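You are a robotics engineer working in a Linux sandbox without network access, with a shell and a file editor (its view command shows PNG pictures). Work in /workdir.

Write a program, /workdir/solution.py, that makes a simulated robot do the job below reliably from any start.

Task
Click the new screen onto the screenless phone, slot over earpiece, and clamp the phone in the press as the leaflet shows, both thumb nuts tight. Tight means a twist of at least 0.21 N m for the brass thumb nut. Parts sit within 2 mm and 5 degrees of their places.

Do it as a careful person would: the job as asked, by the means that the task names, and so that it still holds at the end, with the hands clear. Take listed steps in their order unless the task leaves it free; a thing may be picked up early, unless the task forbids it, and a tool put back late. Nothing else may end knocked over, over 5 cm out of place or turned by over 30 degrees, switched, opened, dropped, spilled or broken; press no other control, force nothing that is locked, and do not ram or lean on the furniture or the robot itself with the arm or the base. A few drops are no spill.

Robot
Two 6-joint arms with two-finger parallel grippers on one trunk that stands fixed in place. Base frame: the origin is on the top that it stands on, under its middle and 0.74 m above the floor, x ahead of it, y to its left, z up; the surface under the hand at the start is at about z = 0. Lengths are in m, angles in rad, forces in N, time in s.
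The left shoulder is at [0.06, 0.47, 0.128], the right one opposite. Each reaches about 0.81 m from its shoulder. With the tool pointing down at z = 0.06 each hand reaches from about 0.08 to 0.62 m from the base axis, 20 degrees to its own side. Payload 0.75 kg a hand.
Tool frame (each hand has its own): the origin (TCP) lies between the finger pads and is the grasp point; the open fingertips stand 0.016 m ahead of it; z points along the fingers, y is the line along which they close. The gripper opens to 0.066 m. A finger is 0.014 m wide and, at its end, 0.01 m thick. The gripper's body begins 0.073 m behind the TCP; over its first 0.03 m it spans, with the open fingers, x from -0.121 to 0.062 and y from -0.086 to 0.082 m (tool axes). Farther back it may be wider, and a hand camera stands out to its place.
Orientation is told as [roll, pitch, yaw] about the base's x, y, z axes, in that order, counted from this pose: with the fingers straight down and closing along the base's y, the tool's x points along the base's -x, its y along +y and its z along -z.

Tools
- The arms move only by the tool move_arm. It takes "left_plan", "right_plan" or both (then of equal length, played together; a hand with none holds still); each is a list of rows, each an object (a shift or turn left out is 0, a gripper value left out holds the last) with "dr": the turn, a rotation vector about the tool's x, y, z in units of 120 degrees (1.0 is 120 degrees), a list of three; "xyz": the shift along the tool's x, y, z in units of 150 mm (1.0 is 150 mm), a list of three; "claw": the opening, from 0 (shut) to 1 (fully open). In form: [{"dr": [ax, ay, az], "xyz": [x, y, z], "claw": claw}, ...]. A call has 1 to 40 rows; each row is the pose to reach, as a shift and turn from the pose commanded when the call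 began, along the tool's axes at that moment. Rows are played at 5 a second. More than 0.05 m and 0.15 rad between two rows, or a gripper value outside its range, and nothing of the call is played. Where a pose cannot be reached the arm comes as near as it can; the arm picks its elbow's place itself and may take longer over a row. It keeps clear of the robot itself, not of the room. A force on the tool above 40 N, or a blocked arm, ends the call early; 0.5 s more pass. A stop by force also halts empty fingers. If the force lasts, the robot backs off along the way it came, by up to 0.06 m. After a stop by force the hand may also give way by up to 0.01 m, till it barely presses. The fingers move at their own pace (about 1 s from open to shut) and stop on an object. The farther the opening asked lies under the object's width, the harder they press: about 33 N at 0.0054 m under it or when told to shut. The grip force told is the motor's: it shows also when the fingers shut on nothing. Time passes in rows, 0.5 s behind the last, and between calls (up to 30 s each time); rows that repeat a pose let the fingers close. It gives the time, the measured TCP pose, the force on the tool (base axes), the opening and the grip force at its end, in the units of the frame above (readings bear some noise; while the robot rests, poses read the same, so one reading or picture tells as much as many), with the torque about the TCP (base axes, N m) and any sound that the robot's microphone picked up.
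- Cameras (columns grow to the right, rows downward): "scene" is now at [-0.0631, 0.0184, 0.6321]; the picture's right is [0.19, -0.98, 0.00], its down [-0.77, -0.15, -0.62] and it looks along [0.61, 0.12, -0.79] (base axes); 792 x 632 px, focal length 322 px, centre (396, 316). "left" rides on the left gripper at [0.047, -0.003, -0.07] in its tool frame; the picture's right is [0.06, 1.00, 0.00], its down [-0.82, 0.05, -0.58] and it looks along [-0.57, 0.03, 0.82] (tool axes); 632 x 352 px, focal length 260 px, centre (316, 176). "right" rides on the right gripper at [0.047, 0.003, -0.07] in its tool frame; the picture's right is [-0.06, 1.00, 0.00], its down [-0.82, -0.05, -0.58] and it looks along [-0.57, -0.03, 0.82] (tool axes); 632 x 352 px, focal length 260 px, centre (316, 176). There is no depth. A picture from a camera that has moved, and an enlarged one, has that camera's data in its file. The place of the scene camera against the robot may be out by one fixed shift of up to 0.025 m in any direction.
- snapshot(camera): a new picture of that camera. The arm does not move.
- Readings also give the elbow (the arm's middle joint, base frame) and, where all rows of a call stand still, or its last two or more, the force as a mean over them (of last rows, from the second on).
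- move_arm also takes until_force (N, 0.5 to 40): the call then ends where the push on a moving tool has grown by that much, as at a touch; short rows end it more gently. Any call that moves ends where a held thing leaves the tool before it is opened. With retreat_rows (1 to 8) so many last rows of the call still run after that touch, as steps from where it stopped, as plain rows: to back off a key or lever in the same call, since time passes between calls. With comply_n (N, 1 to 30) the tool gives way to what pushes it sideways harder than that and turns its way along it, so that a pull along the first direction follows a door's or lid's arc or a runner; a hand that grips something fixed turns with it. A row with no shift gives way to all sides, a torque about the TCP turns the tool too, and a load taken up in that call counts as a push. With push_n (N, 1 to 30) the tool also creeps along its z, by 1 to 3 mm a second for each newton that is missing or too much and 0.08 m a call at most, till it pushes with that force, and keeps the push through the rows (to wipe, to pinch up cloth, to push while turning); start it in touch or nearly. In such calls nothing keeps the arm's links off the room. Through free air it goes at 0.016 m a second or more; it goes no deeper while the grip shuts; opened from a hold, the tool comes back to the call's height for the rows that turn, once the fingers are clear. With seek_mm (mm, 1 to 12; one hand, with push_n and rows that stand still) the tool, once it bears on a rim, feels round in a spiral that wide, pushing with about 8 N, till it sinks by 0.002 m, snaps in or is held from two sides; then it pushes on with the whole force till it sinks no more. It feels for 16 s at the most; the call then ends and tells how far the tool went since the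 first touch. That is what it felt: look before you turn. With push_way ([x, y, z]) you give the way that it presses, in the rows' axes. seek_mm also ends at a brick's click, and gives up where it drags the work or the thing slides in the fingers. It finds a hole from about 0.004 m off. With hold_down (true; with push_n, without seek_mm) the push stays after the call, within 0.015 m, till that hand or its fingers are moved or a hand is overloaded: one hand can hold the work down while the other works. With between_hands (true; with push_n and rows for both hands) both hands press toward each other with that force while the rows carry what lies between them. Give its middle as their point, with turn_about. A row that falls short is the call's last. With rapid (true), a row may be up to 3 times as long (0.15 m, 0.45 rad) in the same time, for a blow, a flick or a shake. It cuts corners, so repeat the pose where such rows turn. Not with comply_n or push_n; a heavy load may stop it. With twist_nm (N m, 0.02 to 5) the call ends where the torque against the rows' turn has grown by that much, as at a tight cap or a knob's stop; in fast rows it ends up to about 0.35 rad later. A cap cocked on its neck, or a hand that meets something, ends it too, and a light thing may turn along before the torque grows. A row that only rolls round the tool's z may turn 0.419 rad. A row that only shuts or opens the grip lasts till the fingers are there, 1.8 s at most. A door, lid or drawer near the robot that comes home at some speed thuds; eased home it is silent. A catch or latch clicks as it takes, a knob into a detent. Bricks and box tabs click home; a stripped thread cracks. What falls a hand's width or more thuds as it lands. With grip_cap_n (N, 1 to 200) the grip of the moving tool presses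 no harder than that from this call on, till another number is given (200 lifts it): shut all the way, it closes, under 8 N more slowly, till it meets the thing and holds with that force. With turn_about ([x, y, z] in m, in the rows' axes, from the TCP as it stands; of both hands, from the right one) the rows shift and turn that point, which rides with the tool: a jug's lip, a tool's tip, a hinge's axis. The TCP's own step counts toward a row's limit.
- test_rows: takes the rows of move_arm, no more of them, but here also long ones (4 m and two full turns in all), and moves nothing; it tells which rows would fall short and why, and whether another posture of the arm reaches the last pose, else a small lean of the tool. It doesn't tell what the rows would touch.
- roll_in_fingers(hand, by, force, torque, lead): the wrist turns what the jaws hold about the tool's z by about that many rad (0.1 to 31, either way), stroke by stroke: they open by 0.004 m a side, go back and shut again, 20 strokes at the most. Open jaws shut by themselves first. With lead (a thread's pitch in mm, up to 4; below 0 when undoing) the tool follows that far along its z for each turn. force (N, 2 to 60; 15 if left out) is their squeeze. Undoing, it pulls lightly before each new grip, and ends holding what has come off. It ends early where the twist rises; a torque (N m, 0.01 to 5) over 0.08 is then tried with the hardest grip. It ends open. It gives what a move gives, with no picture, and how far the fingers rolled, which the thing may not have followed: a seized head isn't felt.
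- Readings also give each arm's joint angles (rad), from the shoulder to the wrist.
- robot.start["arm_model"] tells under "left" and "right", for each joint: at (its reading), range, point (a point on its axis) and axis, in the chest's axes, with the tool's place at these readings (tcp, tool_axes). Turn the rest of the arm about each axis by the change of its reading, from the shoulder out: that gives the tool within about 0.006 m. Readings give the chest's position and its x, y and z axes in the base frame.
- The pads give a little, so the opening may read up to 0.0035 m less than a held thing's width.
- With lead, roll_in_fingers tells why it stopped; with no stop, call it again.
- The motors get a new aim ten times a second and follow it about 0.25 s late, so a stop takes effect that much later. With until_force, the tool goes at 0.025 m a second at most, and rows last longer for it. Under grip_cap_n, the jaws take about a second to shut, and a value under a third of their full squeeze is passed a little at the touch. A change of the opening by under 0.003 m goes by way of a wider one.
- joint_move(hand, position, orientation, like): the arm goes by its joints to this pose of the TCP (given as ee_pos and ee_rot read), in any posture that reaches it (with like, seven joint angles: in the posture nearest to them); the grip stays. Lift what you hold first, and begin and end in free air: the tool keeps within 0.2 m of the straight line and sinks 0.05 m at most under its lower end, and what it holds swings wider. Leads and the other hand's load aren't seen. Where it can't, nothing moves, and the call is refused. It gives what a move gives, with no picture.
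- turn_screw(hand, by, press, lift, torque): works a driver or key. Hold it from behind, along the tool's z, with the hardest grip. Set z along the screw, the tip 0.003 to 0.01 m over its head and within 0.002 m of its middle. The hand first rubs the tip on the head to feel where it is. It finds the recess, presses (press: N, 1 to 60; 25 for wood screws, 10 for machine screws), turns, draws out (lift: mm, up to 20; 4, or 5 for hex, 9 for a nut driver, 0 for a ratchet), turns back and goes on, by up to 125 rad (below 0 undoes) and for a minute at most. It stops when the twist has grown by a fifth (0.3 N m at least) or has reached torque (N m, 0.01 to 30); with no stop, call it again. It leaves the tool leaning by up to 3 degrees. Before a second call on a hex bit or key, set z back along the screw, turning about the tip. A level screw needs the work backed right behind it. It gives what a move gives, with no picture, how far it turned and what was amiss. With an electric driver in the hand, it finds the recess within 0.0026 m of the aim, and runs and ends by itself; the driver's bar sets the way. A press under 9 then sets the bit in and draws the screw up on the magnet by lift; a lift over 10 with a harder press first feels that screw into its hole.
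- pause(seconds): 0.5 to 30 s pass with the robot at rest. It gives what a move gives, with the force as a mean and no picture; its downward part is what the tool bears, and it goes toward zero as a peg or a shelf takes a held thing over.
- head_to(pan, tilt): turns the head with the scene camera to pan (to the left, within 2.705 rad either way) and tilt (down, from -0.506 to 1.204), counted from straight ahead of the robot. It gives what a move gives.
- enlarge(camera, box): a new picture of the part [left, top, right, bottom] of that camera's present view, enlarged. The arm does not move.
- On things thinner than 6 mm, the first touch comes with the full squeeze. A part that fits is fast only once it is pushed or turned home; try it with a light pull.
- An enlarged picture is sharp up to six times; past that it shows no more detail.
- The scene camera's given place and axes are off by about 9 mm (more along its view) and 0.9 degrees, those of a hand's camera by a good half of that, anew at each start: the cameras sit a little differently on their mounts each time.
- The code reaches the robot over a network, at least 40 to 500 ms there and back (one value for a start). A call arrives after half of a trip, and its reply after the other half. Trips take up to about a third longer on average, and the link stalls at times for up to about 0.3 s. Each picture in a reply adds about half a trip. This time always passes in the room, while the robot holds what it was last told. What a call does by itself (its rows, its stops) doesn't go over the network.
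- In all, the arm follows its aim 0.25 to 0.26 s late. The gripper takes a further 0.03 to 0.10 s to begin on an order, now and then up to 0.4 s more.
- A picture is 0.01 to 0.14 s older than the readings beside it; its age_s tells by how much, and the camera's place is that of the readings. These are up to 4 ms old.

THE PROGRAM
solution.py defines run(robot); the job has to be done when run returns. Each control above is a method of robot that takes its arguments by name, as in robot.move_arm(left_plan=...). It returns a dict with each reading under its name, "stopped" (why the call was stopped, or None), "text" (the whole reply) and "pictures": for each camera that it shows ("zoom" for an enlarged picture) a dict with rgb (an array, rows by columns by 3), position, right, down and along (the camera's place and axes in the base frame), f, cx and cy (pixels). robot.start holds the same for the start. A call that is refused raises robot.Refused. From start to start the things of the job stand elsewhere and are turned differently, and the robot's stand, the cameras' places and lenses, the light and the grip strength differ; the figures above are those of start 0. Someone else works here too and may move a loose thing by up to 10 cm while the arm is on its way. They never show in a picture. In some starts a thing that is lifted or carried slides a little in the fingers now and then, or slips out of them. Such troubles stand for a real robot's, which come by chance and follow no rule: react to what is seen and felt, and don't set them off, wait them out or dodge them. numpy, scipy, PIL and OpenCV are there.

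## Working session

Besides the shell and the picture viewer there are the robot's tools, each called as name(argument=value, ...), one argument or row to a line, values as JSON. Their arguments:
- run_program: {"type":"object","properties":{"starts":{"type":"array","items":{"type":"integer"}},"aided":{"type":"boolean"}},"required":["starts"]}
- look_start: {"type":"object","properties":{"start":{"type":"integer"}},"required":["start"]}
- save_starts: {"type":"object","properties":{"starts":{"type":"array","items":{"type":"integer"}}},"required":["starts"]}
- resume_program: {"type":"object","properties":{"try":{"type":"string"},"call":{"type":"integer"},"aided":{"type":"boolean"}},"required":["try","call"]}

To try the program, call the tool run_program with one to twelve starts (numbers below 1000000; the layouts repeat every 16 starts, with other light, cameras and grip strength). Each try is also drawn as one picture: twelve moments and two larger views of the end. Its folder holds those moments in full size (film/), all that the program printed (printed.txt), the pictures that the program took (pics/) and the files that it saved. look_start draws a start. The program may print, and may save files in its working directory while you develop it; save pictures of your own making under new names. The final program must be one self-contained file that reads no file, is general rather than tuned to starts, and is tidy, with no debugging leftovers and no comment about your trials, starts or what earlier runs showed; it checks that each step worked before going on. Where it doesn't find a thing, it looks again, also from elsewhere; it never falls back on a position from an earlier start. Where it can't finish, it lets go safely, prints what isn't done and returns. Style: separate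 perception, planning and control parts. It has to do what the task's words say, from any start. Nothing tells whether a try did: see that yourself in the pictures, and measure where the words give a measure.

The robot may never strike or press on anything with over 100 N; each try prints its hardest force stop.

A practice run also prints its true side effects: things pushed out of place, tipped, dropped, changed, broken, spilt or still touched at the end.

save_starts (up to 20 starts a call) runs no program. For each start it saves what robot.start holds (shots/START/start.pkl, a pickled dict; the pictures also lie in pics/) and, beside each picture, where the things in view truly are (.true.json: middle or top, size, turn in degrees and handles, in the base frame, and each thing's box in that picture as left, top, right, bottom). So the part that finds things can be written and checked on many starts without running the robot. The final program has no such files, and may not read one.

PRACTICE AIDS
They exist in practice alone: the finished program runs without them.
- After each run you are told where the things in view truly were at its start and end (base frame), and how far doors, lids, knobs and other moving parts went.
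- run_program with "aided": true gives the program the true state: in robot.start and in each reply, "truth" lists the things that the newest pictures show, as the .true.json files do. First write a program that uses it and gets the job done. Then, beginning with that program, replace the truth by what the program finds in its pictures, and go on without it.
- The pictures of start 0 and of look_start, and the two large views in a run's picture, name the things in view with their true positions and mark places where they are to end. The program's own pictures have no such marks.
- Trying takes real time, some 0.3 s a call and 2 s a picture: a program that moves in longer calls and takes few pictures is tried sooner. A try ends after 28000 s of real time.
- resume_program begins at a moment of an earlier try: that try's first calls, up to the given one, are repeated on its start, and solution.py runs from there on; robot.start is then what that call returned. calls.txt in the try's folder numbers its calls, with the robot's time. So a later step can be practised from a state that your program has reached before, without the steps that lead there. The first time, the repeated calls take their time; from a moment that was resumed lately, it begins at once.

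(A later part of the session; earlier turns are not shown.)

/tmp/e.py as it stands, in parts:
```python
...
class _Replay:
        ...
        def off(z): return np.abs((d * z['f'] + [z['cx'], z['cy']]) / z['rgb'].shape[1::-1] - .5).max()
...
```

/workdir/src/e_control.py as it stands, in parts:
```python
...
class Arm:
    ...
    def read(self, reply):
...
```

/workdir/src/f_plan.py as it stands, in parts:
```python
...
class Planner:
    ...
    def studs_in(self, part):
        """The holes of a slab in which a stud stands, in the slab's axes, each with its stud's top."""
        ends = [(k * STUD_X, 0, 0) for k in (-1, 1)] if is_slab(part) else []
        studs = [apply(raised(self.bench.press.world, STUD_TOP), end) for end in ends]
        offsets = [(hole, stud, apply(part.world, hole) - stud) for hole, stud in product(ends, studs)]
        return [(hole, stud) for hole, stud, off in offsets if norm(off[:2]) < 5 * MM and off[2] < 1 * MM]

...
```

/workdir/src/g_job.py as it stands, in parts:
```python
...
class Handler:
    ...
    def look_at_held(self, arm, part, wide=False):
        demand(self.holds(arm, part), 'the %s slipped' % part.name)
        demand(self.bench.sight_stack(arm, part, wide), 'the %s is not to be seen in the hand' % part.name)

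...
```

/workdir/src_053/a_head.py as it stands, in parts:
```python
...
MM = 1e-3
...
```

```bash
cd /workdir; cat src/g_job.py
```

```text
# =============================================================================
# The job
# =============================================================================

def offset_from(seat, part):
    """How a part lies against the nearest of the poses that are as good as its seat."""
    return min((between(T, part.world) for T in alike(part, seat)), key=lambda off: abs(off[5]))


def is_near(part, seat):
    off = offset_from(seat, part)
    return norm(off[:2]) < 10 * MM and norm(off[3:]) < 15 * DEG


def sits(part, seat):
    off = offset_from(seat, part)
    if not part.shape.symmetry:
        return norm(off[:2]) < 1.6 * MM and -10 * MM < off[2] < 2 * MM and norm(off[3:5]) < 8 * DEG
    level = norm(off[3:5] * (0.6 if is_slab(part) else 1, 1)) < 2 * DEG
    straight = abs(off[5]) < (1.2 if part.name == 'screen' else 3) * DEG
    return norm(off[:2]) < 1.6 * MM and -3.5 * MM < off[2] < 2 * MM and level and straight


class Handler:
    """Picks parts up and puts them down, with one arm at a time."""

    ATTEMPTS = 16
    CARRY_HEIGHT = 48 * MM
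    SPOTS = [(0.3, 0.3), (0.3, -0.3), (0.14, 0.2), (0.14, -0.2), (0.44, 0.16), (0.44, -0.16), (0.24, 0.0),
             (0.44, 0.44), (0.44, -0.44), (0.0, 0.24), (0.0, -0.24)]

    def __init__(self, arms, bench, planner, clicked):
        self.arms, self.bench, self.planner, self.clicked = arms, bench, planner, clicked
        self.origins = {}

    def make_room_for(self, arm):
        for other in self.arms:
            if other is not arm:
                other.park()

    def locate(self, part):
        """Find a part anew: with the arms out of the way, else from above its last place, else all over the bench."""
        bench = self.bench
        self.make_room_for(None)
        bench.new_overview()
        if bench.find(part, fallen=True):
            return
        for x, y in [part.world[:2, 3]] + self.SPOTS:
            for arm, place in self.planner.lookouts(x, y):
                self.make_room_for(arm)
                arm.travel(place, claw=1.0)
                if bench.find(part, arm.picture(), (x - 0.13, x + 0.13, y - 0.13, y + 0.13), fallen=True):
                    return
        raise Trouble('the %s is not to be seen' % part.name)

    # ----- picking up -----

    def look_at_loose(self, arm, part, wide):
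        demand(self.bench.sight_part(arm, part, wide), 'the %s is not where it was' % part.name)

    def pick(self, part, move):
        arm = move.arm
        part.local = move.source
        over = (22 * MM if is_upset(part) else part.shape.top - apply(move.grasp, TIP_CORNERS)[:, 2].min()) + 7 * MM
        across = (part.world @ move.grasp)[:3, 1]
        along = np.cross(across, (0, 0, 1)) / np.hypot(*across[:2])
        up = np.cross(along, across)

        def target(height):
            return shifted(part.world @ move.grasp, height * up)

        def bring_to(height, sideways, upward, tries):
            scales = np.array([along * (0.3 if part.shape.symmetry else 1), across, up * sideways / upward])

            def miss(q):
                T = arm.true_pose(q)
                turn = between(target(0), T)[3:]
                return np.r_[scales @ apply(T - target(height), FINGER_TIP), turn * (0.11, 0.04, 0.04)]
            arm.settle(miss, lambda m: np.abs(m).max() < sideways, tries)

        self.make_room_for(arm)
        arm.travel(raised(target(0), (38 if is_upset(part) else 60) * MM), claw=opening_for(part) / FULL_GAP)
        self.look_at_loose(arm, part, wide=True)
        arm.go(target(over))
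        self.look_at_loose(arm, part, wide=False)
        bring_to(over, max((opening_for(part) - part.shape.width) / 2 - 2.2 * MM, 1.3 * MM) / 1.5, 4 * MM, 5)
        last = 1.5 * MM * move.scrapes
        arm.go(target(last), stride=5 * MM)
        demand((arm.hand.world - target(last))[2, 3] < 4.5 * MM, 'the fingers find no room beside the %s' % part.name)
        bring_to(last, 1.8 * MM, (1.5 if move.scrapes else 1) * MM, 3)
        if move.scrapes:
            arm.sink((arm.hand.world - target(0))[2, 3] + 2 * MM, rest=False)
            arm.ease(8)
        arm.grip(0)
        demand(self.holds(arm, part), 'the fingers missed the %s' % part.name)
        part.attach(arm.hand)
        arm.load = HANDLING[part.name].weight
        if self.planner.studs_in(part):
            self.draw_off(arm, part)

    def draw_off(self, arm, part):
        """Lift a slab off the studs: level and in short steps, so that it does not bind."""
        for _ in range(8):
            self.look_at_held(arm, part, wide=True)
            if not self.planner.studs_in(part):
                return
            arm.go(self.planner.up_the_studs(part, 10 * MM) @ inv(part.local), stride=4 * MM)
            arm.follow([arm.q], 30 * MM)
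        raise Trouble('the %s binds on the studs' % part.name)

    @staticmethod
    def holds(arm, part):
        return -5 * MM < arm.gap - part.shape.width < 2 * MM

    @staticmethod
    def overhang(part):
        """How far the fingertips reach below a held part."""
        return -apply(inv(part.local), TIP_CORNERS)[:, 2].min()

    def carry(self, arm, part, *places):
        """Take a held part by way of poses: low over the bench, and above the studs."""
        points = np.vstack([apply(part.local, cloud(part.shape, 15 * MM)), FINGER_TIP, *arm.hand.shape.corners])

        def lack(T):
            x, y, z = apply(inv(self.bench.press.world) @ T, points).T
            away = np.hypot(np.maximum(np.abs(x) - STUD_X, 0), y)
            return (np.clip(STUD_TOP + 50 * MM - away, self.CARRY_HEIGHT, STUD_TOP + 14 * MM) - z).max()

        arm.travel(*(place @ inv(part.local) for place in places), lack=lack)

    # ----- putting down -----

    def look_at_held(self, arm, part, wide=False):
        demand(self.holds(arm, part), 'the %s slipped' % part.name)
        demand(self.bench.sight_stack(arm, part, wide), 'the %s is not to be seen in the hand' % part.name)

    def look_at_placed(self, arm, part, wide=False):
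        demand(self.bench.sight_stack(arm, part, wide), 'the %s is not to be seen in the press' % part.name)

    def bring_over(self, arm, part, entry):
        """Bring a held part over its place in the press. The grip is checked before the part passes the studs."""
        def hand(height, beside=0.0):
            return shifted(entry(), (beside, 0, height)) @ inv(part.local)

        if norm(between(entry(), part.world) * (1, 1, 0, 0.05, 0.05, 0.05)) < 15 * MM:
            arm.go(raised(arm.hand.world, max(entry()[2, 3] - part.world[2, 3], 0) + 8 * MM))
        else:
            self.carry(arm, part, *self.planner.staging(arm, part, raised(entry(), max(55 * MM - entry()[2, 3], 0))))
            demand(self.holds(arm, part) and self.bench.sight_held(arm, part), 'the %s slipped' % part.name)
            arm.go(hand(14 * MM, (part.world - entry())[0, 3]), hand(14 * MM))
        self.look_at_held(arm, part, wide=True)
        arm.go(hand(4 * MM))

    def line_up(self, arm, part, entry):
        """Hold the part a little above its entry, so that sinking by the shoulder brings it there."""
        ends = np.array([[-0.42, 0, 0], [0.42, 0, 0]]) * part.shape.length * (part.shape.symmetry > 0)

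        def miss(q):
            held = arm.true_pose(q) @ part.local
            above = held[2, 3] - entry()[2, 3]
            off = apply(arm.true_pose(arm.by_shoulder(q, -above)) @ part.local, ends) - apply(entry(), ends)
            return np.r_[off[:, :2].ravel(), 0.3 * (above - 4 * MM), 0.03 * held[:2, 2]]

        def within(share):
            return lambda m: max(norm(m[:2]), norm(m[2:4]), *np.abs(m[4:])) < share * HANDLING[part.name].play

        for lap in range(4):
            arm.settle(miss, within(1.0 if lap else 1.3), 6)
            self.look_at_held(arm, part)
            if within(1.15 + 0.1 * lap)(miss(arm.q)):
                return
        demand(within(2)(miss(arm.q)), 'the %s does not line up' % part.name)

    def enter(self, arm, part, entry, end):
        """Start a held part into its guide, if it has one, toward the pose end(). After a miss, aim against it."""
        ends, lead = [[-0.42 * part.shape.length, 0, 0], [0.42 * part.shape.length, 0, 0]], np.zeros(3)
        guided = (entry() - end())[2, 3] > 3 * MM
        for attempt in range(4):
            self.line_up(arm, part, lambda: shifted(entry(), lead))
            misses = []
            for most in (12 * MM, 5 * MM) if guided else (12 * MM,):
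                arm.sink(min(part.world[2, 3] - end()[2, 3] + 0.5 * MM, most))
                if guided:
                    self.look_at_held(arm, part)
                misses.append((part.world - entry())[:3, 3] * (1, 1, 0))
                if is_slab(part) and tilt_of(part.world) > 3.5 * DEG:
                    break
                if guided and apply(part.world, ends)[:, 2].max() < entry()[2, 3] - 1.5 * MM:
                    return
            if not guided and norm(misses[0]) < (1.2 + 0.3 * attempt ** 2) * MM:
                return
            lead = np.clip(lead - (0.6 if guided else 0.3) * misses[0], -1 * MM, 1 * MM)
            arm.go(shifted(entry(), lead + (0, 0, 4 * MM)) @ inv(part.local))
        raise Trouble('the %s does not go in' % part.name)

    def slide_down(self, arm, part, end):
        """Lower a part along its guide. Where it binds, set it straight and go on."""
        def miss(q):
            off = between(end(), arm.true_pose(q) @ part.local)
            return np.r_[off[:2], 0.05 * off[3:]]

        for attempt in range(4):
            if part.world[2, 3] < end()[2, 3] + 2.5 * MM:
                return
            if attempt:
                arm.follow([arm.q], 30 * MM)
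                self.look_at_held(arm, part)
                arm.settle(miss, lambda m: np.abs(m).max() < 0.6 * MM, 3)
            arm.go(raised(end(), -0.5 * MM) @ inv(part.local), stride=6 * MM)

    @staticmethod
    def let_go(arm, part):
        part.attach(None)
        arm.grip(arm.gap + 7 * MM)
        arm.load = 0.0
        arm.go(raised(arm.hand.world, 35 * MM))

    def place(self, arm, part, seat):
        """Put a held part in the press, as far down as the fingertips can follow it."""
        sizes = HANDLING[part.name]

        def no_lower_than(height):
            return raised(seat(), max(height, sizes.ledge + 1 * MM + self.overhang(part)) - sizes.seat)

        entry, end = partial(no_lower_than, sizes.entry), partial(no_lower_than, sizes.seat)
        self.bring_over(arm, part, entry)
        self.enter(arm, part, entry, end)
        self.slide_down(arm, part, end)
        self.let_go(arm, part)
        part.local = raised(part.local, max(sizes.seat - part.world[2, 3], -10 * MM))
        self.look_at_placed(arm, part)

    def set_down(self, arm, part, place):
        """Lay a held part on the bench."""
        place = raised(place, max(-apply(place @ inv(part.local), TIP_CORNERS)[:, 2].min(), -2 * MM))
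        self.carry(arm, part, raised(place, 15 * MM))
        arm.go(place @ inv(part.local), stride=4 * MM)
        self.let_go(arm, part)

    def back_out(self, part, source):
        """After a trouble: put the part back if it is still held and off the studs, and leave the hands empty."""
        for arm in self.arms:
            if part.rides_on(arm.hand) and arm.gap > 10 * MM and not self.planner.studs_in(part):
                try:
                    self.set_down(arm, part, source)
                except Trouble as trouble:
                    print('While putting the %s back: %s.' % (part.name, trouble))
        self.bench.forget(part)
        self.open_hands(part)

    def open_hands(self, part):
        for arm in self.arms:
            arm.load = 0.0
            if not arm.parked:
                arm.grip(max(opening_for(part), arm.gap))

    # ----- pressing -----

    def hover(self, part, arm, T):
        """Bring shut fingers just over the pose T, in which they touch a part in the press."""
        self.make_room_for(arm)
        arm.travel(raised(T, 15 * MM), claw=0.0)
        self.look_at_placed(arm, part)
        arm.go(raised(T, 3 * MM))
        arm.settle(lambda q: (arm.true_pose(q) - T)[:2, 3], lambda m: norm(m) < 3 * MM, 2)

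    def press_on(self, part, along, done):
        """Press on a part in the press with shut fingers, and then harder unless done() holds."""
        arm, T = self.planner.touch(part, along, 0)
        self.hover(part, arm, T)
        for depth in (10 * MM, 13 * MM):
            arm.sink(depth, rest=False)
            if done():
                break
        arm.go(raised(T, 30 * MM))
        self.look_at_placed(arm, part)

    def press_home(self, part, seat):
        """Press on the higher end of a slab that hangs on the studs."""
        for gently in (True, False):
            if sits(part, seat) or norm((part.world - seat)[:2, 3]) > 3 * MM or part.world[2, 3] > STUD_TOP - 5 * MM:
                return
            self.press_on(part, 45 * MM * np.clip(part.world[2, 0] / (2 * DEG), -1, 1), lambda: gently)

    def slide(self, screen, seat):
        """Slide the screen toward its seat with shut fingers: by its middle, or by an end if it is turned."""
        turned = abs(between(seat, screen.world)[5]) > 0.8 * DEG
        spots = np.array([(x * MM, 0, screen.shape.top) for x in ((-42, 42) if turned else (0,))])
        shifts = (apply(seat, spots) - apply(screen.world, spots)) * (1, 1, 0)
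        k = np.linalg.norm(shifts, axis=1).argmax()
        arm, T = self.planner.touch(screen, spots[k, 0], 0)
        self.hover(screen, arm, T)
        arm.wipe(shifts[k] * (1 + 3 * MM / max(norm(shifts[k]), 1 * MM)), 2.7)
        arm.go(raised(arm.hand.world, 30 * MM))
        screen.local = shifted(screen.local, shifts[k] / len(spots))
        self.look_at_placed(arm, screen, wide=True)

    def slide_home(self, screen, seat):
        """Slide a screen that lies a little off on the phone to its place."""
        for _ in range(5):
            on_phone = is_near(screen, seat) and abs((screen.world - seat)[2, 3]) < 4 * MM
            if self.clicked() or sits(screen, seat) or not on_phone:
                return
            self.slide(screen, seat)

    def see_home(self, part, seat):
        """Help a part that is nearly in its place. Tells whether it sits then."""
        if is_slab(part):
            self.press_home(part, seat)
        elif part is self.bench.screen:
            self.slide_home(part, seat)
        return sits(part, seat) or (part is self.bench.screen and self.clicked())

    # ----- parts that have gone astray -----

    def inspect(self, part, seat):
        """Take a close look at a part that has been found anew."""
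        arm, T = self.planner.touch(part, 0, 0)
        self.make_room_for(arm)
        arm.travel(raised(T, 40 * MM), claw=opening_for(part) / FULL_GAP)
        seen = self.bench.sight_fallen(arm, part)
        demand(seen or not is_near(part, seat), 'the %s is not to be seen in the press' % part.name)

    def drag(self, part, arm, T, shift):
< truncated lines 325-343 >
...t.world) > 2 * DEG else 2)
        stuck = hard and part.shape.symmetry and not self.lies_well(part, move)
        drag = self.planner.drag(part, goals) if stuck else None
        if drag is not None:
            missed.clear()
            self.drag(part, *drag)
        elif move is not None:
            missed.append(move.source @ move.grasp)
            self.pick(part, move)
            missed.clear()
            turn = inv(seat()) @ move.goal
            self.place(move.arm, part, lambda: seat() @ turn)
            return self.see_home(part, seat())
        else:
            self.put_aside(part, self.planner.tipping(part) if is_upset(part) else self.planner.relay(part, goals))
        self.bench.forget(part)
        return False

    def lies_well(self, part, move):
        """Whether a part can be taken as it lies, though no arm reaches both it and its seat."""
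        return move is None and self.planner.best(part, [part.world]) is not None and tilt_of(part.world) < 2 * DEG

    def install(self, part, seat):
        """Bring a part to the pose seat(). After a trouble, begin again from wherever it has got to."""
        missed = []
        for _ in range(self.ATTEMPTS):
            lost = part not in self.bench.known
            if lost:
                self.locate(part)
            source = part.world
            self.origins.setdefault(part, source)
            try:
                if lost:
                    self.inspect(part, seat())
                if self.see_home(part, seat()) or self.attempt(part, seat, missed):
                    self.bench.stack.append(part)
                    return
            except Trouble as trouble:
                print('Trying again: %s.' % trouble)
                self.back_out(part, source)
        raise Trouble('the %s does not come to its place' % part.name)

    def take_out(self, part):
        """Take a part off the press, by a grip that spares the one below: to where it lay, or else to a bare spot."""
        goals = alike(part, self.origins[part])
        self.bench.stack.remove(part)
        for _ in range(4):
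            try:
                move = self.planner.best(part, goals) or self.planner.relay(part, goals)
                self.put_aside(part, move and move._replace(grasp=raised(move.grasp, 2.5 * MM), scrapes=False))
            except Trouble as trouble:
                print('Trying again: %s.' % trouble)
                self.back_out(part, goals[0])
            self.locate(part)
            if not self.bench.press.tops(part.world[None, :3, 3]).any():
                return
        raise Trouble('the %s does not come off the press' % part.name)


class Turner:
    """Runs the nuts down their studs and tightens them, by strokes of the wrist."""

    STROKE, STEP, FINE_STEP = 4.7, 0.27, 0.08
    LAPS = 2 * [1.2] + [0.4] + 21 * [0.8] + 20 * [1.6]
    WRIST_STIFFNESS, WRIST_PLAY = 8.5, 0.006
    BEARING, TIGHT, FIRM = 0.17, 0.28, 0.345
    ROOM, SEEN_DOWN = 0.6 * MM, 3 * MM
    OPENING = 38 * MM

    def __init__(self, bench, planner, handler):
        self.bench, self.planner, self.handler, self.clicked = bench, planner, handler, handler.clicked

    def on_stud(self, k, height):
        return level_over(self.bench.press, height) @ pose((k * STUD_X, 0, 0))

    def stand_upright(self, nut, height):
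        nut.local = self.on_stud(np.sign(apply(inv(self.bench.press.world), nut.world[:3, 3])[0]), height)

    def seen_height(self, arm, nut):
        """How high the pictures show a nut above the plate."""
        counted = nut.local
        for _ in range(3):
            if self.bench.sight_nut(arm, nut):
                height, nut.local = nut.world[2, 3] - PLATE_TOP, counted
                return height
            arm.go(raised(arm.hand.world, 12 * MM) @ pose(turn=(0, 0, 0.4)))
        raise Trouble('a nut is not on its stud')

    def centre_on(self, arm, nut, tolerance):
        """Set the wrist's own axis on the nut's, however the wrist is rolled."""
        goal = apply(self.planner.turner(nut)[1], (0, 0, 13 * MM))

        def miss(q):
            T = arm.true_pose(q * (np.arange(6) != ROLL))
            return np.r_[(apply(T, (0, 0, 13 * MM)) - goal) * (1, 1, 0.65), 0.04 * T[:2, 2]]

        arm.settle(miss, lambda m: np.abs(m).max() < tolerance, 4)

    def go_to(self, nut, look):
        """Bring open fingers round a nut on its stud."""
        arm, T = self.planner.turner(nut)
        if norm((arm.hand.world - T)[:3, 3]) > 5 * MM:
            self.handler.make_room_for(arm)
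            arm.travel(raised(T, 25 * MM), claw=40 * MM / FULL_GAP)
            if look:
                self.seen_height(arm, nut)
            arm.go(raised(T, 20 * MM), T, stride=7 * MM)
        self.centre_on(arm, nut, 0.9 * MM)
        return arm

    def take_hold(self, arm, nut):
        arm.grip(0)
        demand(self.handler.holds(arm, nut), 'the fingers missed a nut')

    def twist(self, arm):
        """The twist on the nut, from the wrist's reading and from how far it trails its aim."""
        return (arm.reply[arm.side + '_torque'][2] + self.WRIST_STIFFNESS * (arm.roll_lag - self.WRIST_PLAY)) / 2

    def spin(self, arm, nut, angle):
        """Turn a free nut, clockwise or back. Tells whether it ran all the way."""
        count = int(np.ceil(abs(angle) / self.STROKE))
        end, free = angle / count / 2, True
        for _ in range(count):
            if free:
                arm.roll_to(-end, self.OPENING)
                self.centre_on(arm, nut, 1.3 * MM)
                self.take_hold(arm, nut)
                free = arm.roll_to(end, twist_nm=0.2 if angle > 0 else 0.7)
                nut.local = raised(nut.local, -(arm.wound + end) * THREAD_LEAD)
        arm.roll_to(0, self.OPENING)
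        return free

    def run_down(self, nut):
        """Run a nut that lies on its thread down until it is just short of the plate."""
        start = HANDLING['nut'].seat
        self.stand_upright(nut, start if nut.world[2, 3] > start - 2 * MM else nut.world[2, 3])
        for lap in range(4):
            arm = self.go_to(nut, look=not lap)
            free = self.spin(arm, nut, max(nut.world[2, 3] - PLATE_TOP - self.ROOM, 0.1 * MM) / THREAD_LEAD)
            height = self.seen_height(arm, nut)
            if height < self.SEEN_DOWN:
                self.stand_upright(nut, PLATE_TOP + self.ROOM)
                return
            self.stand_upright(nut, PLATE_TOP + height - 1.6 * MM)
            if not free:
                self.spin(self.go_to(nut, look=False), nut, -np.pi)
        raise Trouble('a nut does not run down')

    def run_up(self, nut):
        """Undo a nut until it lies loose on its thread."""
        loose, height = HANDLING['nut'].seat - PLATE_TOP, 0.0
        for _ in range(3):
            arm = self.go_to(nut, look=False)
            self.stand_upright(nut, PLATE_TOP + height)
            self.spin(arm, nut, (height - loose - 2 * MM) / THREAD_LEAD)
            self.stand_upright(nut, PLATE_TOP + loose)
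            height = self.seen_height(arm, nut)
            if height > loose - 1.5 * MM:
                return
        raise Trouble('a nut does not come undone')

    def turn_on(self, nut, angle, look):
        """Turn a nut on in steps, fine ones once it bears, and no further if the screen pops. Gives the last twist."""
        arm = self.go_to(nut, look)
        aim, twist, most = -angle / 2, 0.0, 0.0
        arm.roll_to(aim)
        self.take_hold(arm, nut)
        held = self.clicked()
        while most < self.FIRM and aim < angle / 2 + (0.5 if most > self.BEARING else -0.1) and self.clicked() >= held:
            aim += self.FINE_STEP if most > self.BEARING else min(self.STEP, angle / 2 - aim)
            arm.roll_to(aim)
            twist = self.twist(arm)
            most = max(most, twist)
        if most > self.BEARING:
            arm.roll_to(arm.wound)
        arm.grip(self.OPENING)
        return twist

    def tighten(self, nuts):
        """Turn the nuts by turns until each withstands the twist after the other. Gives their last twists.

        A nut that gets ahead tips the plate, and the screen pops. Then the other one catches up first.
        """
        nut, ahead, tight, look = nuts[0], None, [], False
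        for visit, lap in enumerate(self.LAPS):
            held = self.clicked()
            try:
                twist = self.turn_on(nut, lap, look or visit % 16 > 13)
                tight, look = tight + [twist] if twist > self.TIGHT else [], False
            except Trouble as trouble:
                print('Trying again: %s.' % trouble)
                self.handler.open_hands(nut)
                self.handler.make_room_for(None)
                tight, look = [], True
            if len(tight) == 3:
                return tight[1:]
            ahead = None if self.clicked() or tight else nut if held else ahead
            nut = next(other for other in nuts if other is not (ahead or nut))
        raise Trouble('a nut does not come tight')


class Job:
    """The steps of the leaflet."""

    def __init__(self, robot):
        self.robot, self.sounds = robot, []
        self.arms = [Arm(robot, side, self.sounds) for side in ('left', 'right')]
        self.bench = Bench(robot, self.arms)
        self.planner = Planner(self.bench, self.arms)
        self.handler = Handler(self.arms, self.bench, self.planner, self.clicked)
        self.turner = Turner(self.bench, self.planner, self.handler)

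    def get_ready(self):
        bench = self.bench
        self.handler.make_room_for(None)
        bench.survey()
        x, y = bench.press.world[:2, 3]
        for arm, beside, height in [(self.arms[0], 0.13, 0.16), (self.arms[1], -0.13, 0.16), (self.arms[0], 0.09, 0.2)]:
            self.handler.make_room_for(arm)
            arm.travel(flat(x, y + beside, height, -np.sign(beside) * np.pi / 2) @ DOWN)
            if bench.align_with_arm(arm):
                return
        raise Trouble('the hand cameras do not find the press')

    def lay_on(self, part, below, turn=0.0):
        self.handler.install(part, lambda: level_over(below, HANDLING[part.name].seat) @ flat(0, 0, 0, turn))

    def fit_mould(self):
        self.lay_on(self.bench.mould, self.bench.press)

    def fit_phone(self):
        """The earpiece goes to the left, as on the leaflet."""
        mould = self.bench.mould
        self.lay_on(self.bench.phone, mould, 0 if np.sin(yaw_of(mould.world)) < 0 else np.pi)

    def lay_screen(self):
        self.lay_on(self.bench.screen, self.bench.phone)

    def clicked(self):
        return [sound for sound in self.sounds if sound in ('snap', 'pop')][-1:] == ['snap']

    def click_screen(self):
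        """Press in the middle and at the ends. A screen that does not click then is caught on the phone's rim."""
        screen = self.bench.screen
        for _ in range(6):
            try:
                for along in (0, 35 * MM, -35 * MM):
                    self.handler.press_on(screen, along, self.clicked)
                    if self.clicked():
                        return
                self.handler.slide(screen, level_over(self.bench.phone, HANDLING['screen'].seat))
            except Trouble as trouble:
                print('While pressing on the screen: %s.' % trouble)
            if self.clicked():
                return
            print('Trying again: the screen does not click.')
            self.bench.forget(screen)
            self.lay_screen()
        raise Trouble('the screen does not click')

    def fit_pad(self):
        self.lay_on(self.bench.pad, self.bench.press)

    def fit_plate(self):
        self.lay_on(self.bench.plate, self.bench.press)

    def pair_nuts(self):
        """Each nut with the stud that it is brought to most easily."""
        for nut in self.bench.nuts:
            if nut not in self.bench.known:
                self.handler.locate(nut)

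        def cost(nut, k):
            move = self.planner.best(nut, alike(nut, self.turner.on_stud(k, HANDLING['nut'].seat)))
            return 20 if move is None else move.cost

        return min((list(zip(self.bench.nuts, sides)) for sides in ((1, -1), (-1, 1))),
                   key=lambda pairs: sum(cost(*pair) for pair in pairs))

    def fit_nut(self, nut, k):
        for _ in range(3):
            self.handler.install(nut, lambda: self.turner.on_stud(k, HANDLING['nut'].seat))
            try:
                return self.turner.run_down(nut)
            except Trouble as trouble:
                print('Trying again: %s.' % trouble)
                self.handler.back_out(nut, nut.world)
        raise Trouble('a nut does not run down')

    def fit_nuts(self):
        for nut, k in self.pair_nuts():
            self.fit_nut(nut, k)

    def top_down(self, parts):
        return [body for body in reversed(self.bench.stack) if body in parts]

    def open_press(self):
        bench = self.bench
        for part in self.top_down(bench.nuts + [bench.plate, bench.pad]):
            if part in bench.nuts:
                self.turner.run_up(part)
            self.handler.take_out(part)

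    def tighten_nuts(self):
        """Uneven pressure can unclick the screen and shift it. Then the press is opened and the screen clicked anew."""
        twists = self.turner.tighten(self.top_down(self.bench.nuts))
        for _ in range(2):
            if not self.clicked():
                print('Trying again: the screen has come loose.')
                for step in (self.open_press, self.click_screen, self.fit_pad, self.fit_plate, self.fit_nuts):
                    step()
                twists = self.turner.tighten(self.top_down(self.bench.nuts))
        demand(self.clicked(), 'the screen has come loose')
        print('The screen is on and clamped. The nuts withstood %.2f and %.2f N m.' % tuple(twists))

    def steps(self):
        return [('look at the bench', self.get_ready), ('put the mould on the studs', self.fit_mould),
                ('lay the phone in the mould', self.fit_phone), ('lay the screen on the phone', self.lay_screen),
                ('click the screen on', self.click_screen), ('lay the pad on', self.fit_pad),
                ('lay the plate on', self.fit_plate), ('run the nuts down', self.fit_nuts),
                ('tighten the nuts', self.tighten_nuts)]

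    def withdraw(self):
        """Open the fingers and take the hands away."""
        for arm in self.arms:
            try:
                if not arm.parked:
                    arm.grip(max(arm.gap + 7 * MM, 40 * MM))
                arm.park()
            except Trouble as trouble:
                print('While withdrawing: %s.' % trouble)


def run(robot):
    job = Job(robot)
    steps = job.steps()
    for k, (_, step) in enumerate(steps):
        try:
            step()
        except (Trouble, robot.Refused) as trouble:
            print('Stopped: %s. Not done: %s.' % (trouble, ', '.join(name for name, _ in steps[k:])))
            break
    job.withdraw()
```

```bash
cd /workdir; rm -rf src_054; cp -r src src_054
python3 - <<'E'
import re
p='src/f_plan.py'; s=open(p).read()
assert "and off[2] < 1 * MM]" in s
s=s.replace("and off[2] < 1 * MM]","and off[2] < -2.5 * MM]"); open(p,'w').write(s)
p='src/g_job.py'; s=open(p).read()
old="""                if guided:
                    self.look_at_held(arm, part)
                misses"""
assert old in s
s=s.replace(old,"""                if guided:
                    self.look_at_held(arm, part, wide=bool(misses))
                misses"""); open(p,'w').write(s)
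E
diff -r src src_054; awk 'length>120' src/*.py; ./build.sh dev None 99; cat dev/brief.sh; cat dev/debug.py | head -120
```

```text
diff -r src/f_plan.py src_054/f_plan.py
264c264
<         return [(hole, stud) for hole, stud, off in offsets if norm(off[:2]) < 5 * MM and off[2] < -2.5 * MM]
---
>         return [(hole, stud) for hole, stud, off in offsets if norm(off[:2]) < 5 * MM and off[2] < 1 * MM]
diff -r src/g_job.py src_054/g_job.py
184c184
<                     self.look_at_held(arm, part, wide=bool(misses))
---
>                     self.look_at_held(arm, part)
2633 solution.py
#!/bin/bash
# brief.sh run_folder : the main events of a try
grep -E "=== step|Trying|While|Stopped|Trouble|heard|stopped: [a-z]|TURN|SOUNDS| False |plan |Error|FORCED|INSTALLED|INSPECTED|find " runs/$1/log.txt | cut -c1-${2:-170}


# ---- development only ----
import pickle as _pickle, time as _time, os as _os, traceback as _tb, sys as _sys
import warnings as _w; _w.simplefilter('ignore', UserWarning)
np.set_printoptions(precision=2, suppress=True, linewidth=200)
_n = {'calls': 0, 'pic': 0, 't0': _time.time()}
_log = []
_pics = []
def _say(*a):
    with open('log.txt', 'a') as f: print('[%3d %4.0fs]' % (_n['calls'], _time.time() - _n['t0']), *a, file=f)
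_print = print
def print(*a, **k):
    if k: return _print(*a, **k)
    _print(*a); _say(*a)
def _p(T):
    r = Rotation.from_matrix(T[:3, :3]).as_euler('xyz', degrees=True)
    return '(%.1f %.1f %.1f | %.1f %.1f %.1f)' % (*(T[:3, 3] * 1e3), *r)
def _d(v):
    return '(%.2f %.2f %.2f | %.2f %.2f %.2f)' % (*(v[:3] * 1e3), *(v[3:] / DEG))
class _Robot:
    def __init__(s, r): s._r = r; s.start = r.start; s.Refused = r.Refused
    def __getattr__(s, k):
        if k.startswith('_'): raise AttributeError(k)
        f = getattr(s._r, k)
        def g(**kw):
            out = f(**kw); _n['calls'] += 1
            t = out.get('text', '')
            if k in ('snapshot', 'enlarge'): _pics.append(out); del _pics[:-2]
            extra = [l for l in t.split('\n') if not l.startswith(('clock', 'left_', 'right_', 'chest', 'head pan', 'left joints allow', 'right joints allow', 'stops so far'))]
            if out.get('stopped') or out.get('heard') or (k not in ('snapshot', 'enlarge') and any(extra)): _say('   ', k, 'stopped:', out.get('stopped'), extra)
            return out
        return g
def _draw(fit, tag):
    views = []
    for v, _ in fit.pairs:
        if v not in views: views.append(v)
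    ims = []
    for v in views:
        im = cv2.resize(np.clip(v.rgb[:, :, ::-1], 0, 255).astype(np.uint8), None, fx=1.5, fy=1.5, interpolation=cv2.INTER_CUBIC)
        for s in fit.sights:
            if s.view is v:
                good = (s.trust > 0) & (np.abs(s.misses()) < np.maximum(0.9, 0.35 * s.per_mm))
                for p, g in zip(s.pixels, good):
                    q = (p + 0.5) * 1.5 - 0.5
                    cv2.circle(im, (int(q[0] * 16), int(q[1] * 16)), 16, (255, 255, 0) if g else (255, 0, 255), -1, cv2.LINE_AA, 4)
        ims.append(im)
    w = max(i.shape[1] for i in ims)
    cv2.imwrite('fit_%03d_%s.jpg' % (_n['calls'], tag), np.vstack([np.pad(i, ((0, 0), (0, w - i.shape[1]), (0, 0))) for i in ims]), [1, 88])
_last = {}
def _wrap(cls, name, after=None, before=None):
    f = getattr(cls, name)
    def g(self, *a, **k):
        b = before(self, *a, **k) if before else None
        out = f(self, *a, **k)
        if after: after(self, out, b, *a, **k)
        return out
    setattr(cls, name, g)
_wrap(Fit, 'refine', lambda s, o, b, *a, **k: _last.update(fit=s))
def _agree(fit):
    return ' '.join('%s%s:%.2f/%d' % ('c.' if s.view.camera.parent else 'f.', s.body.name, s.agreement(), len(s.edges)) for s in fit.sights if len(s.edges) >= 8)
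def _sight_before(s, arm, *a, **k):
    part = a[0] if a else None
    return arm.hand.world.copy(), (part.local.copy() if part else None)
def _sight_after(tag):
    def f(s, out, b, arm, *a, **k):
        fit = _last['fit']; _draw(fit, tag); part = a[0] if a else None
        _say(tag, part.name if part else '', out, k, 'hand moved', _d(between(b[0], arm.hand.world)), 'err', _d(arm.error.at(arm.q)))
        _say('      ', _agree(fit))
        if tag == 'nut': _say('       nut in press', _p(inv(s.press.world) @ part.world), 'moved', _d(between(b[1], part.local)))
        if tag == 'stack':
            _say('       part moved', _d(between(b[1], part.local)), 'in press', _p(inv(s.press.world) @ part.world), 'in hand', _p(DOWN @ inv(arm.hand.world) @ part.world))
            far = [v for v, _ in fit.pairs if v.camera is s.scene]; close = [v for v, _ in fit.pairs if v.camera is not s.scene]
            if far and out and False:
                T0 = part.world.copy(); f2 = Fit([(far[0], part)] + [(far[0], x) for x in s.stack if x is not part], {part: spread(20, 20, 5, 5 if part.shape.symmetry else .01), s.scene: spread(5, 5, 1, 1)}, s.blockers()).refine((1, .8, .5, .5))
                _say('       scene-only shift (base)', (part.world - T0)[:3, 3] * 1e3, 'rot', between(T0, part.world)[3:] / DEG); f2.undo()
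        if tag == 'part':
            _say('       tip in part', apply(inv(part.world) @ arm.hand.world, FINGER_TIP) * 1e3)
    return f
_wrap(Bench, 'sight_part', _sight_after('part'), _sight_before)
_wrap(Bench, 'sight_stack', _sight_after('stack'), _sight_before)
_wrap(Bench, 'sight_nut', _sight_after('nut'), _sight_before)
_wrap(Bench, 'align_with_arm', _sight_after('align'), _sight_before)
_wrap(Bench, 'find', lambda s, o, b, part, *a, **k: (_draw(_last['fit'], 'find') if o is not None else 0, _say('find', part.name, o is not None, _p(part.world), _agree(_last['fit']))))
_wrap(Bench, 'survey', lambda s, o, b: [_say('  ', x.name, _p(x.world)) for x in s.known])
def _played(s, out, b, aims, claw=None, **k):
    _log.append((s.side, _n['calls'], _sys._getframe(2).f_code.co_name, np.array(aims), s.q.copy(), s.bias.copy(), s.reply[s.side + '_force']))
    _say('   ', s.side[0], '/'.join(_sys._getframe(i).f_code.co_name for i in (2, 3, 4, 5) if _sys._getframe(i).f_code.co_name not in ('g', 'follow', '_dropping_play')), len(aims), 'rows; at', _p(s.hand.world @ DOWN), 'lag', np.round((s.q - s.aim - s.sag(s.q)) * 1e3, 1), 'F', s.reply[s.side + '_force'], 'Tz', s.reply[s.side + '_torque'][2], 'gap %.1f' % (s.gap * 1e3))
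_wrap(Arm, 'play', _played)
_wrap(Planner, 'best', lambda s, o, b, part, *a, **k: _say('plan', part.name, None if o is None else ('%.2f' % o.cost, o.arm.side, 'grasp', _p(o.grasp @ DOWN), 'goal', _p(o.goal))))
_wrap(Turner, 'twist', lambda s, o, b, arm: _say('      twist %.2f wound %.3f lag %.3f Tz %.2f' % (o, arm.wound, arm.roll_lag, arm.reply[arm.side + '_torque'][2])))
_wrap(Turner, 'turn_on', lambda s, o, b, nut, *a, **k: _say('TURN', s.bench.nuts.index(nut), a, '%.2f' % o, 'S' if s.clicked() else 'p', 'z %.2f' % (nut.world[2, 3] * 1e3)))
def _save(job, k):
    robots = [(o, o.robot) for o in [job, job.bench] + job.arms]
    for o, _ in robots: o.robot = None
    for a in job.arms:
        a.reply = {x: y for x, y in a.reply.items() if x != 'pictures'}
    class P(_pickle.Pickler):
        def reducer_override(s, o):
            if isinstance(o, type) and o.__name__ in globals() and globals()[o.__name__] is o and o.__module__ == Job.__module__: return eval, (o.__name__,)
            return NotImplemented
    with open('state_%d.pkl' % k, 'wb') as f: P(f).dump(job)
    for o, r in robots: o.robot = r
    _say('=== saved state', k, 'at call', _n['calls'])
def _keep_before(s, arm, part, wide=False, *a):
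    if wide and part.rides_on(arm.hand) and not a and part.name == 'nut':
        _save(_last['job'], 1000 + _n['calls']); return 1000 + _n['calls']
def _keep_after(s, out, b, arm, part, *a):
    if b: _pickle.dump(([{'pictures': p['pictures']} for p in _pics], arm.side, arm.hand.world, part.world), open('pics_%d.pkl' % b, 'wb'))
_wrap(Bench, 'sight_held', lambda s, o, b, arm, part: (_draw(_last['fit'], 'held'), _say('held', part.name, o, _agree(_last['fit']), 'moved', _d(between(b[1], part.local)), 'in hand', _p(DOWN @ part.local))), _sight_before)
def _load(path, robot):
    class U(_pickle.Unpickler):
        def find_class(s, m, n):
            if n == 'eval': return lambda x: globals()[x]
            return super().find_class(m, n)
    job = U(open(path, 'rb')).load()
    for o in [job, job.bench] + job.arms: o.robot = robot
    return job
def run(robot):
    robot = _Robot(robot); first = 0
```

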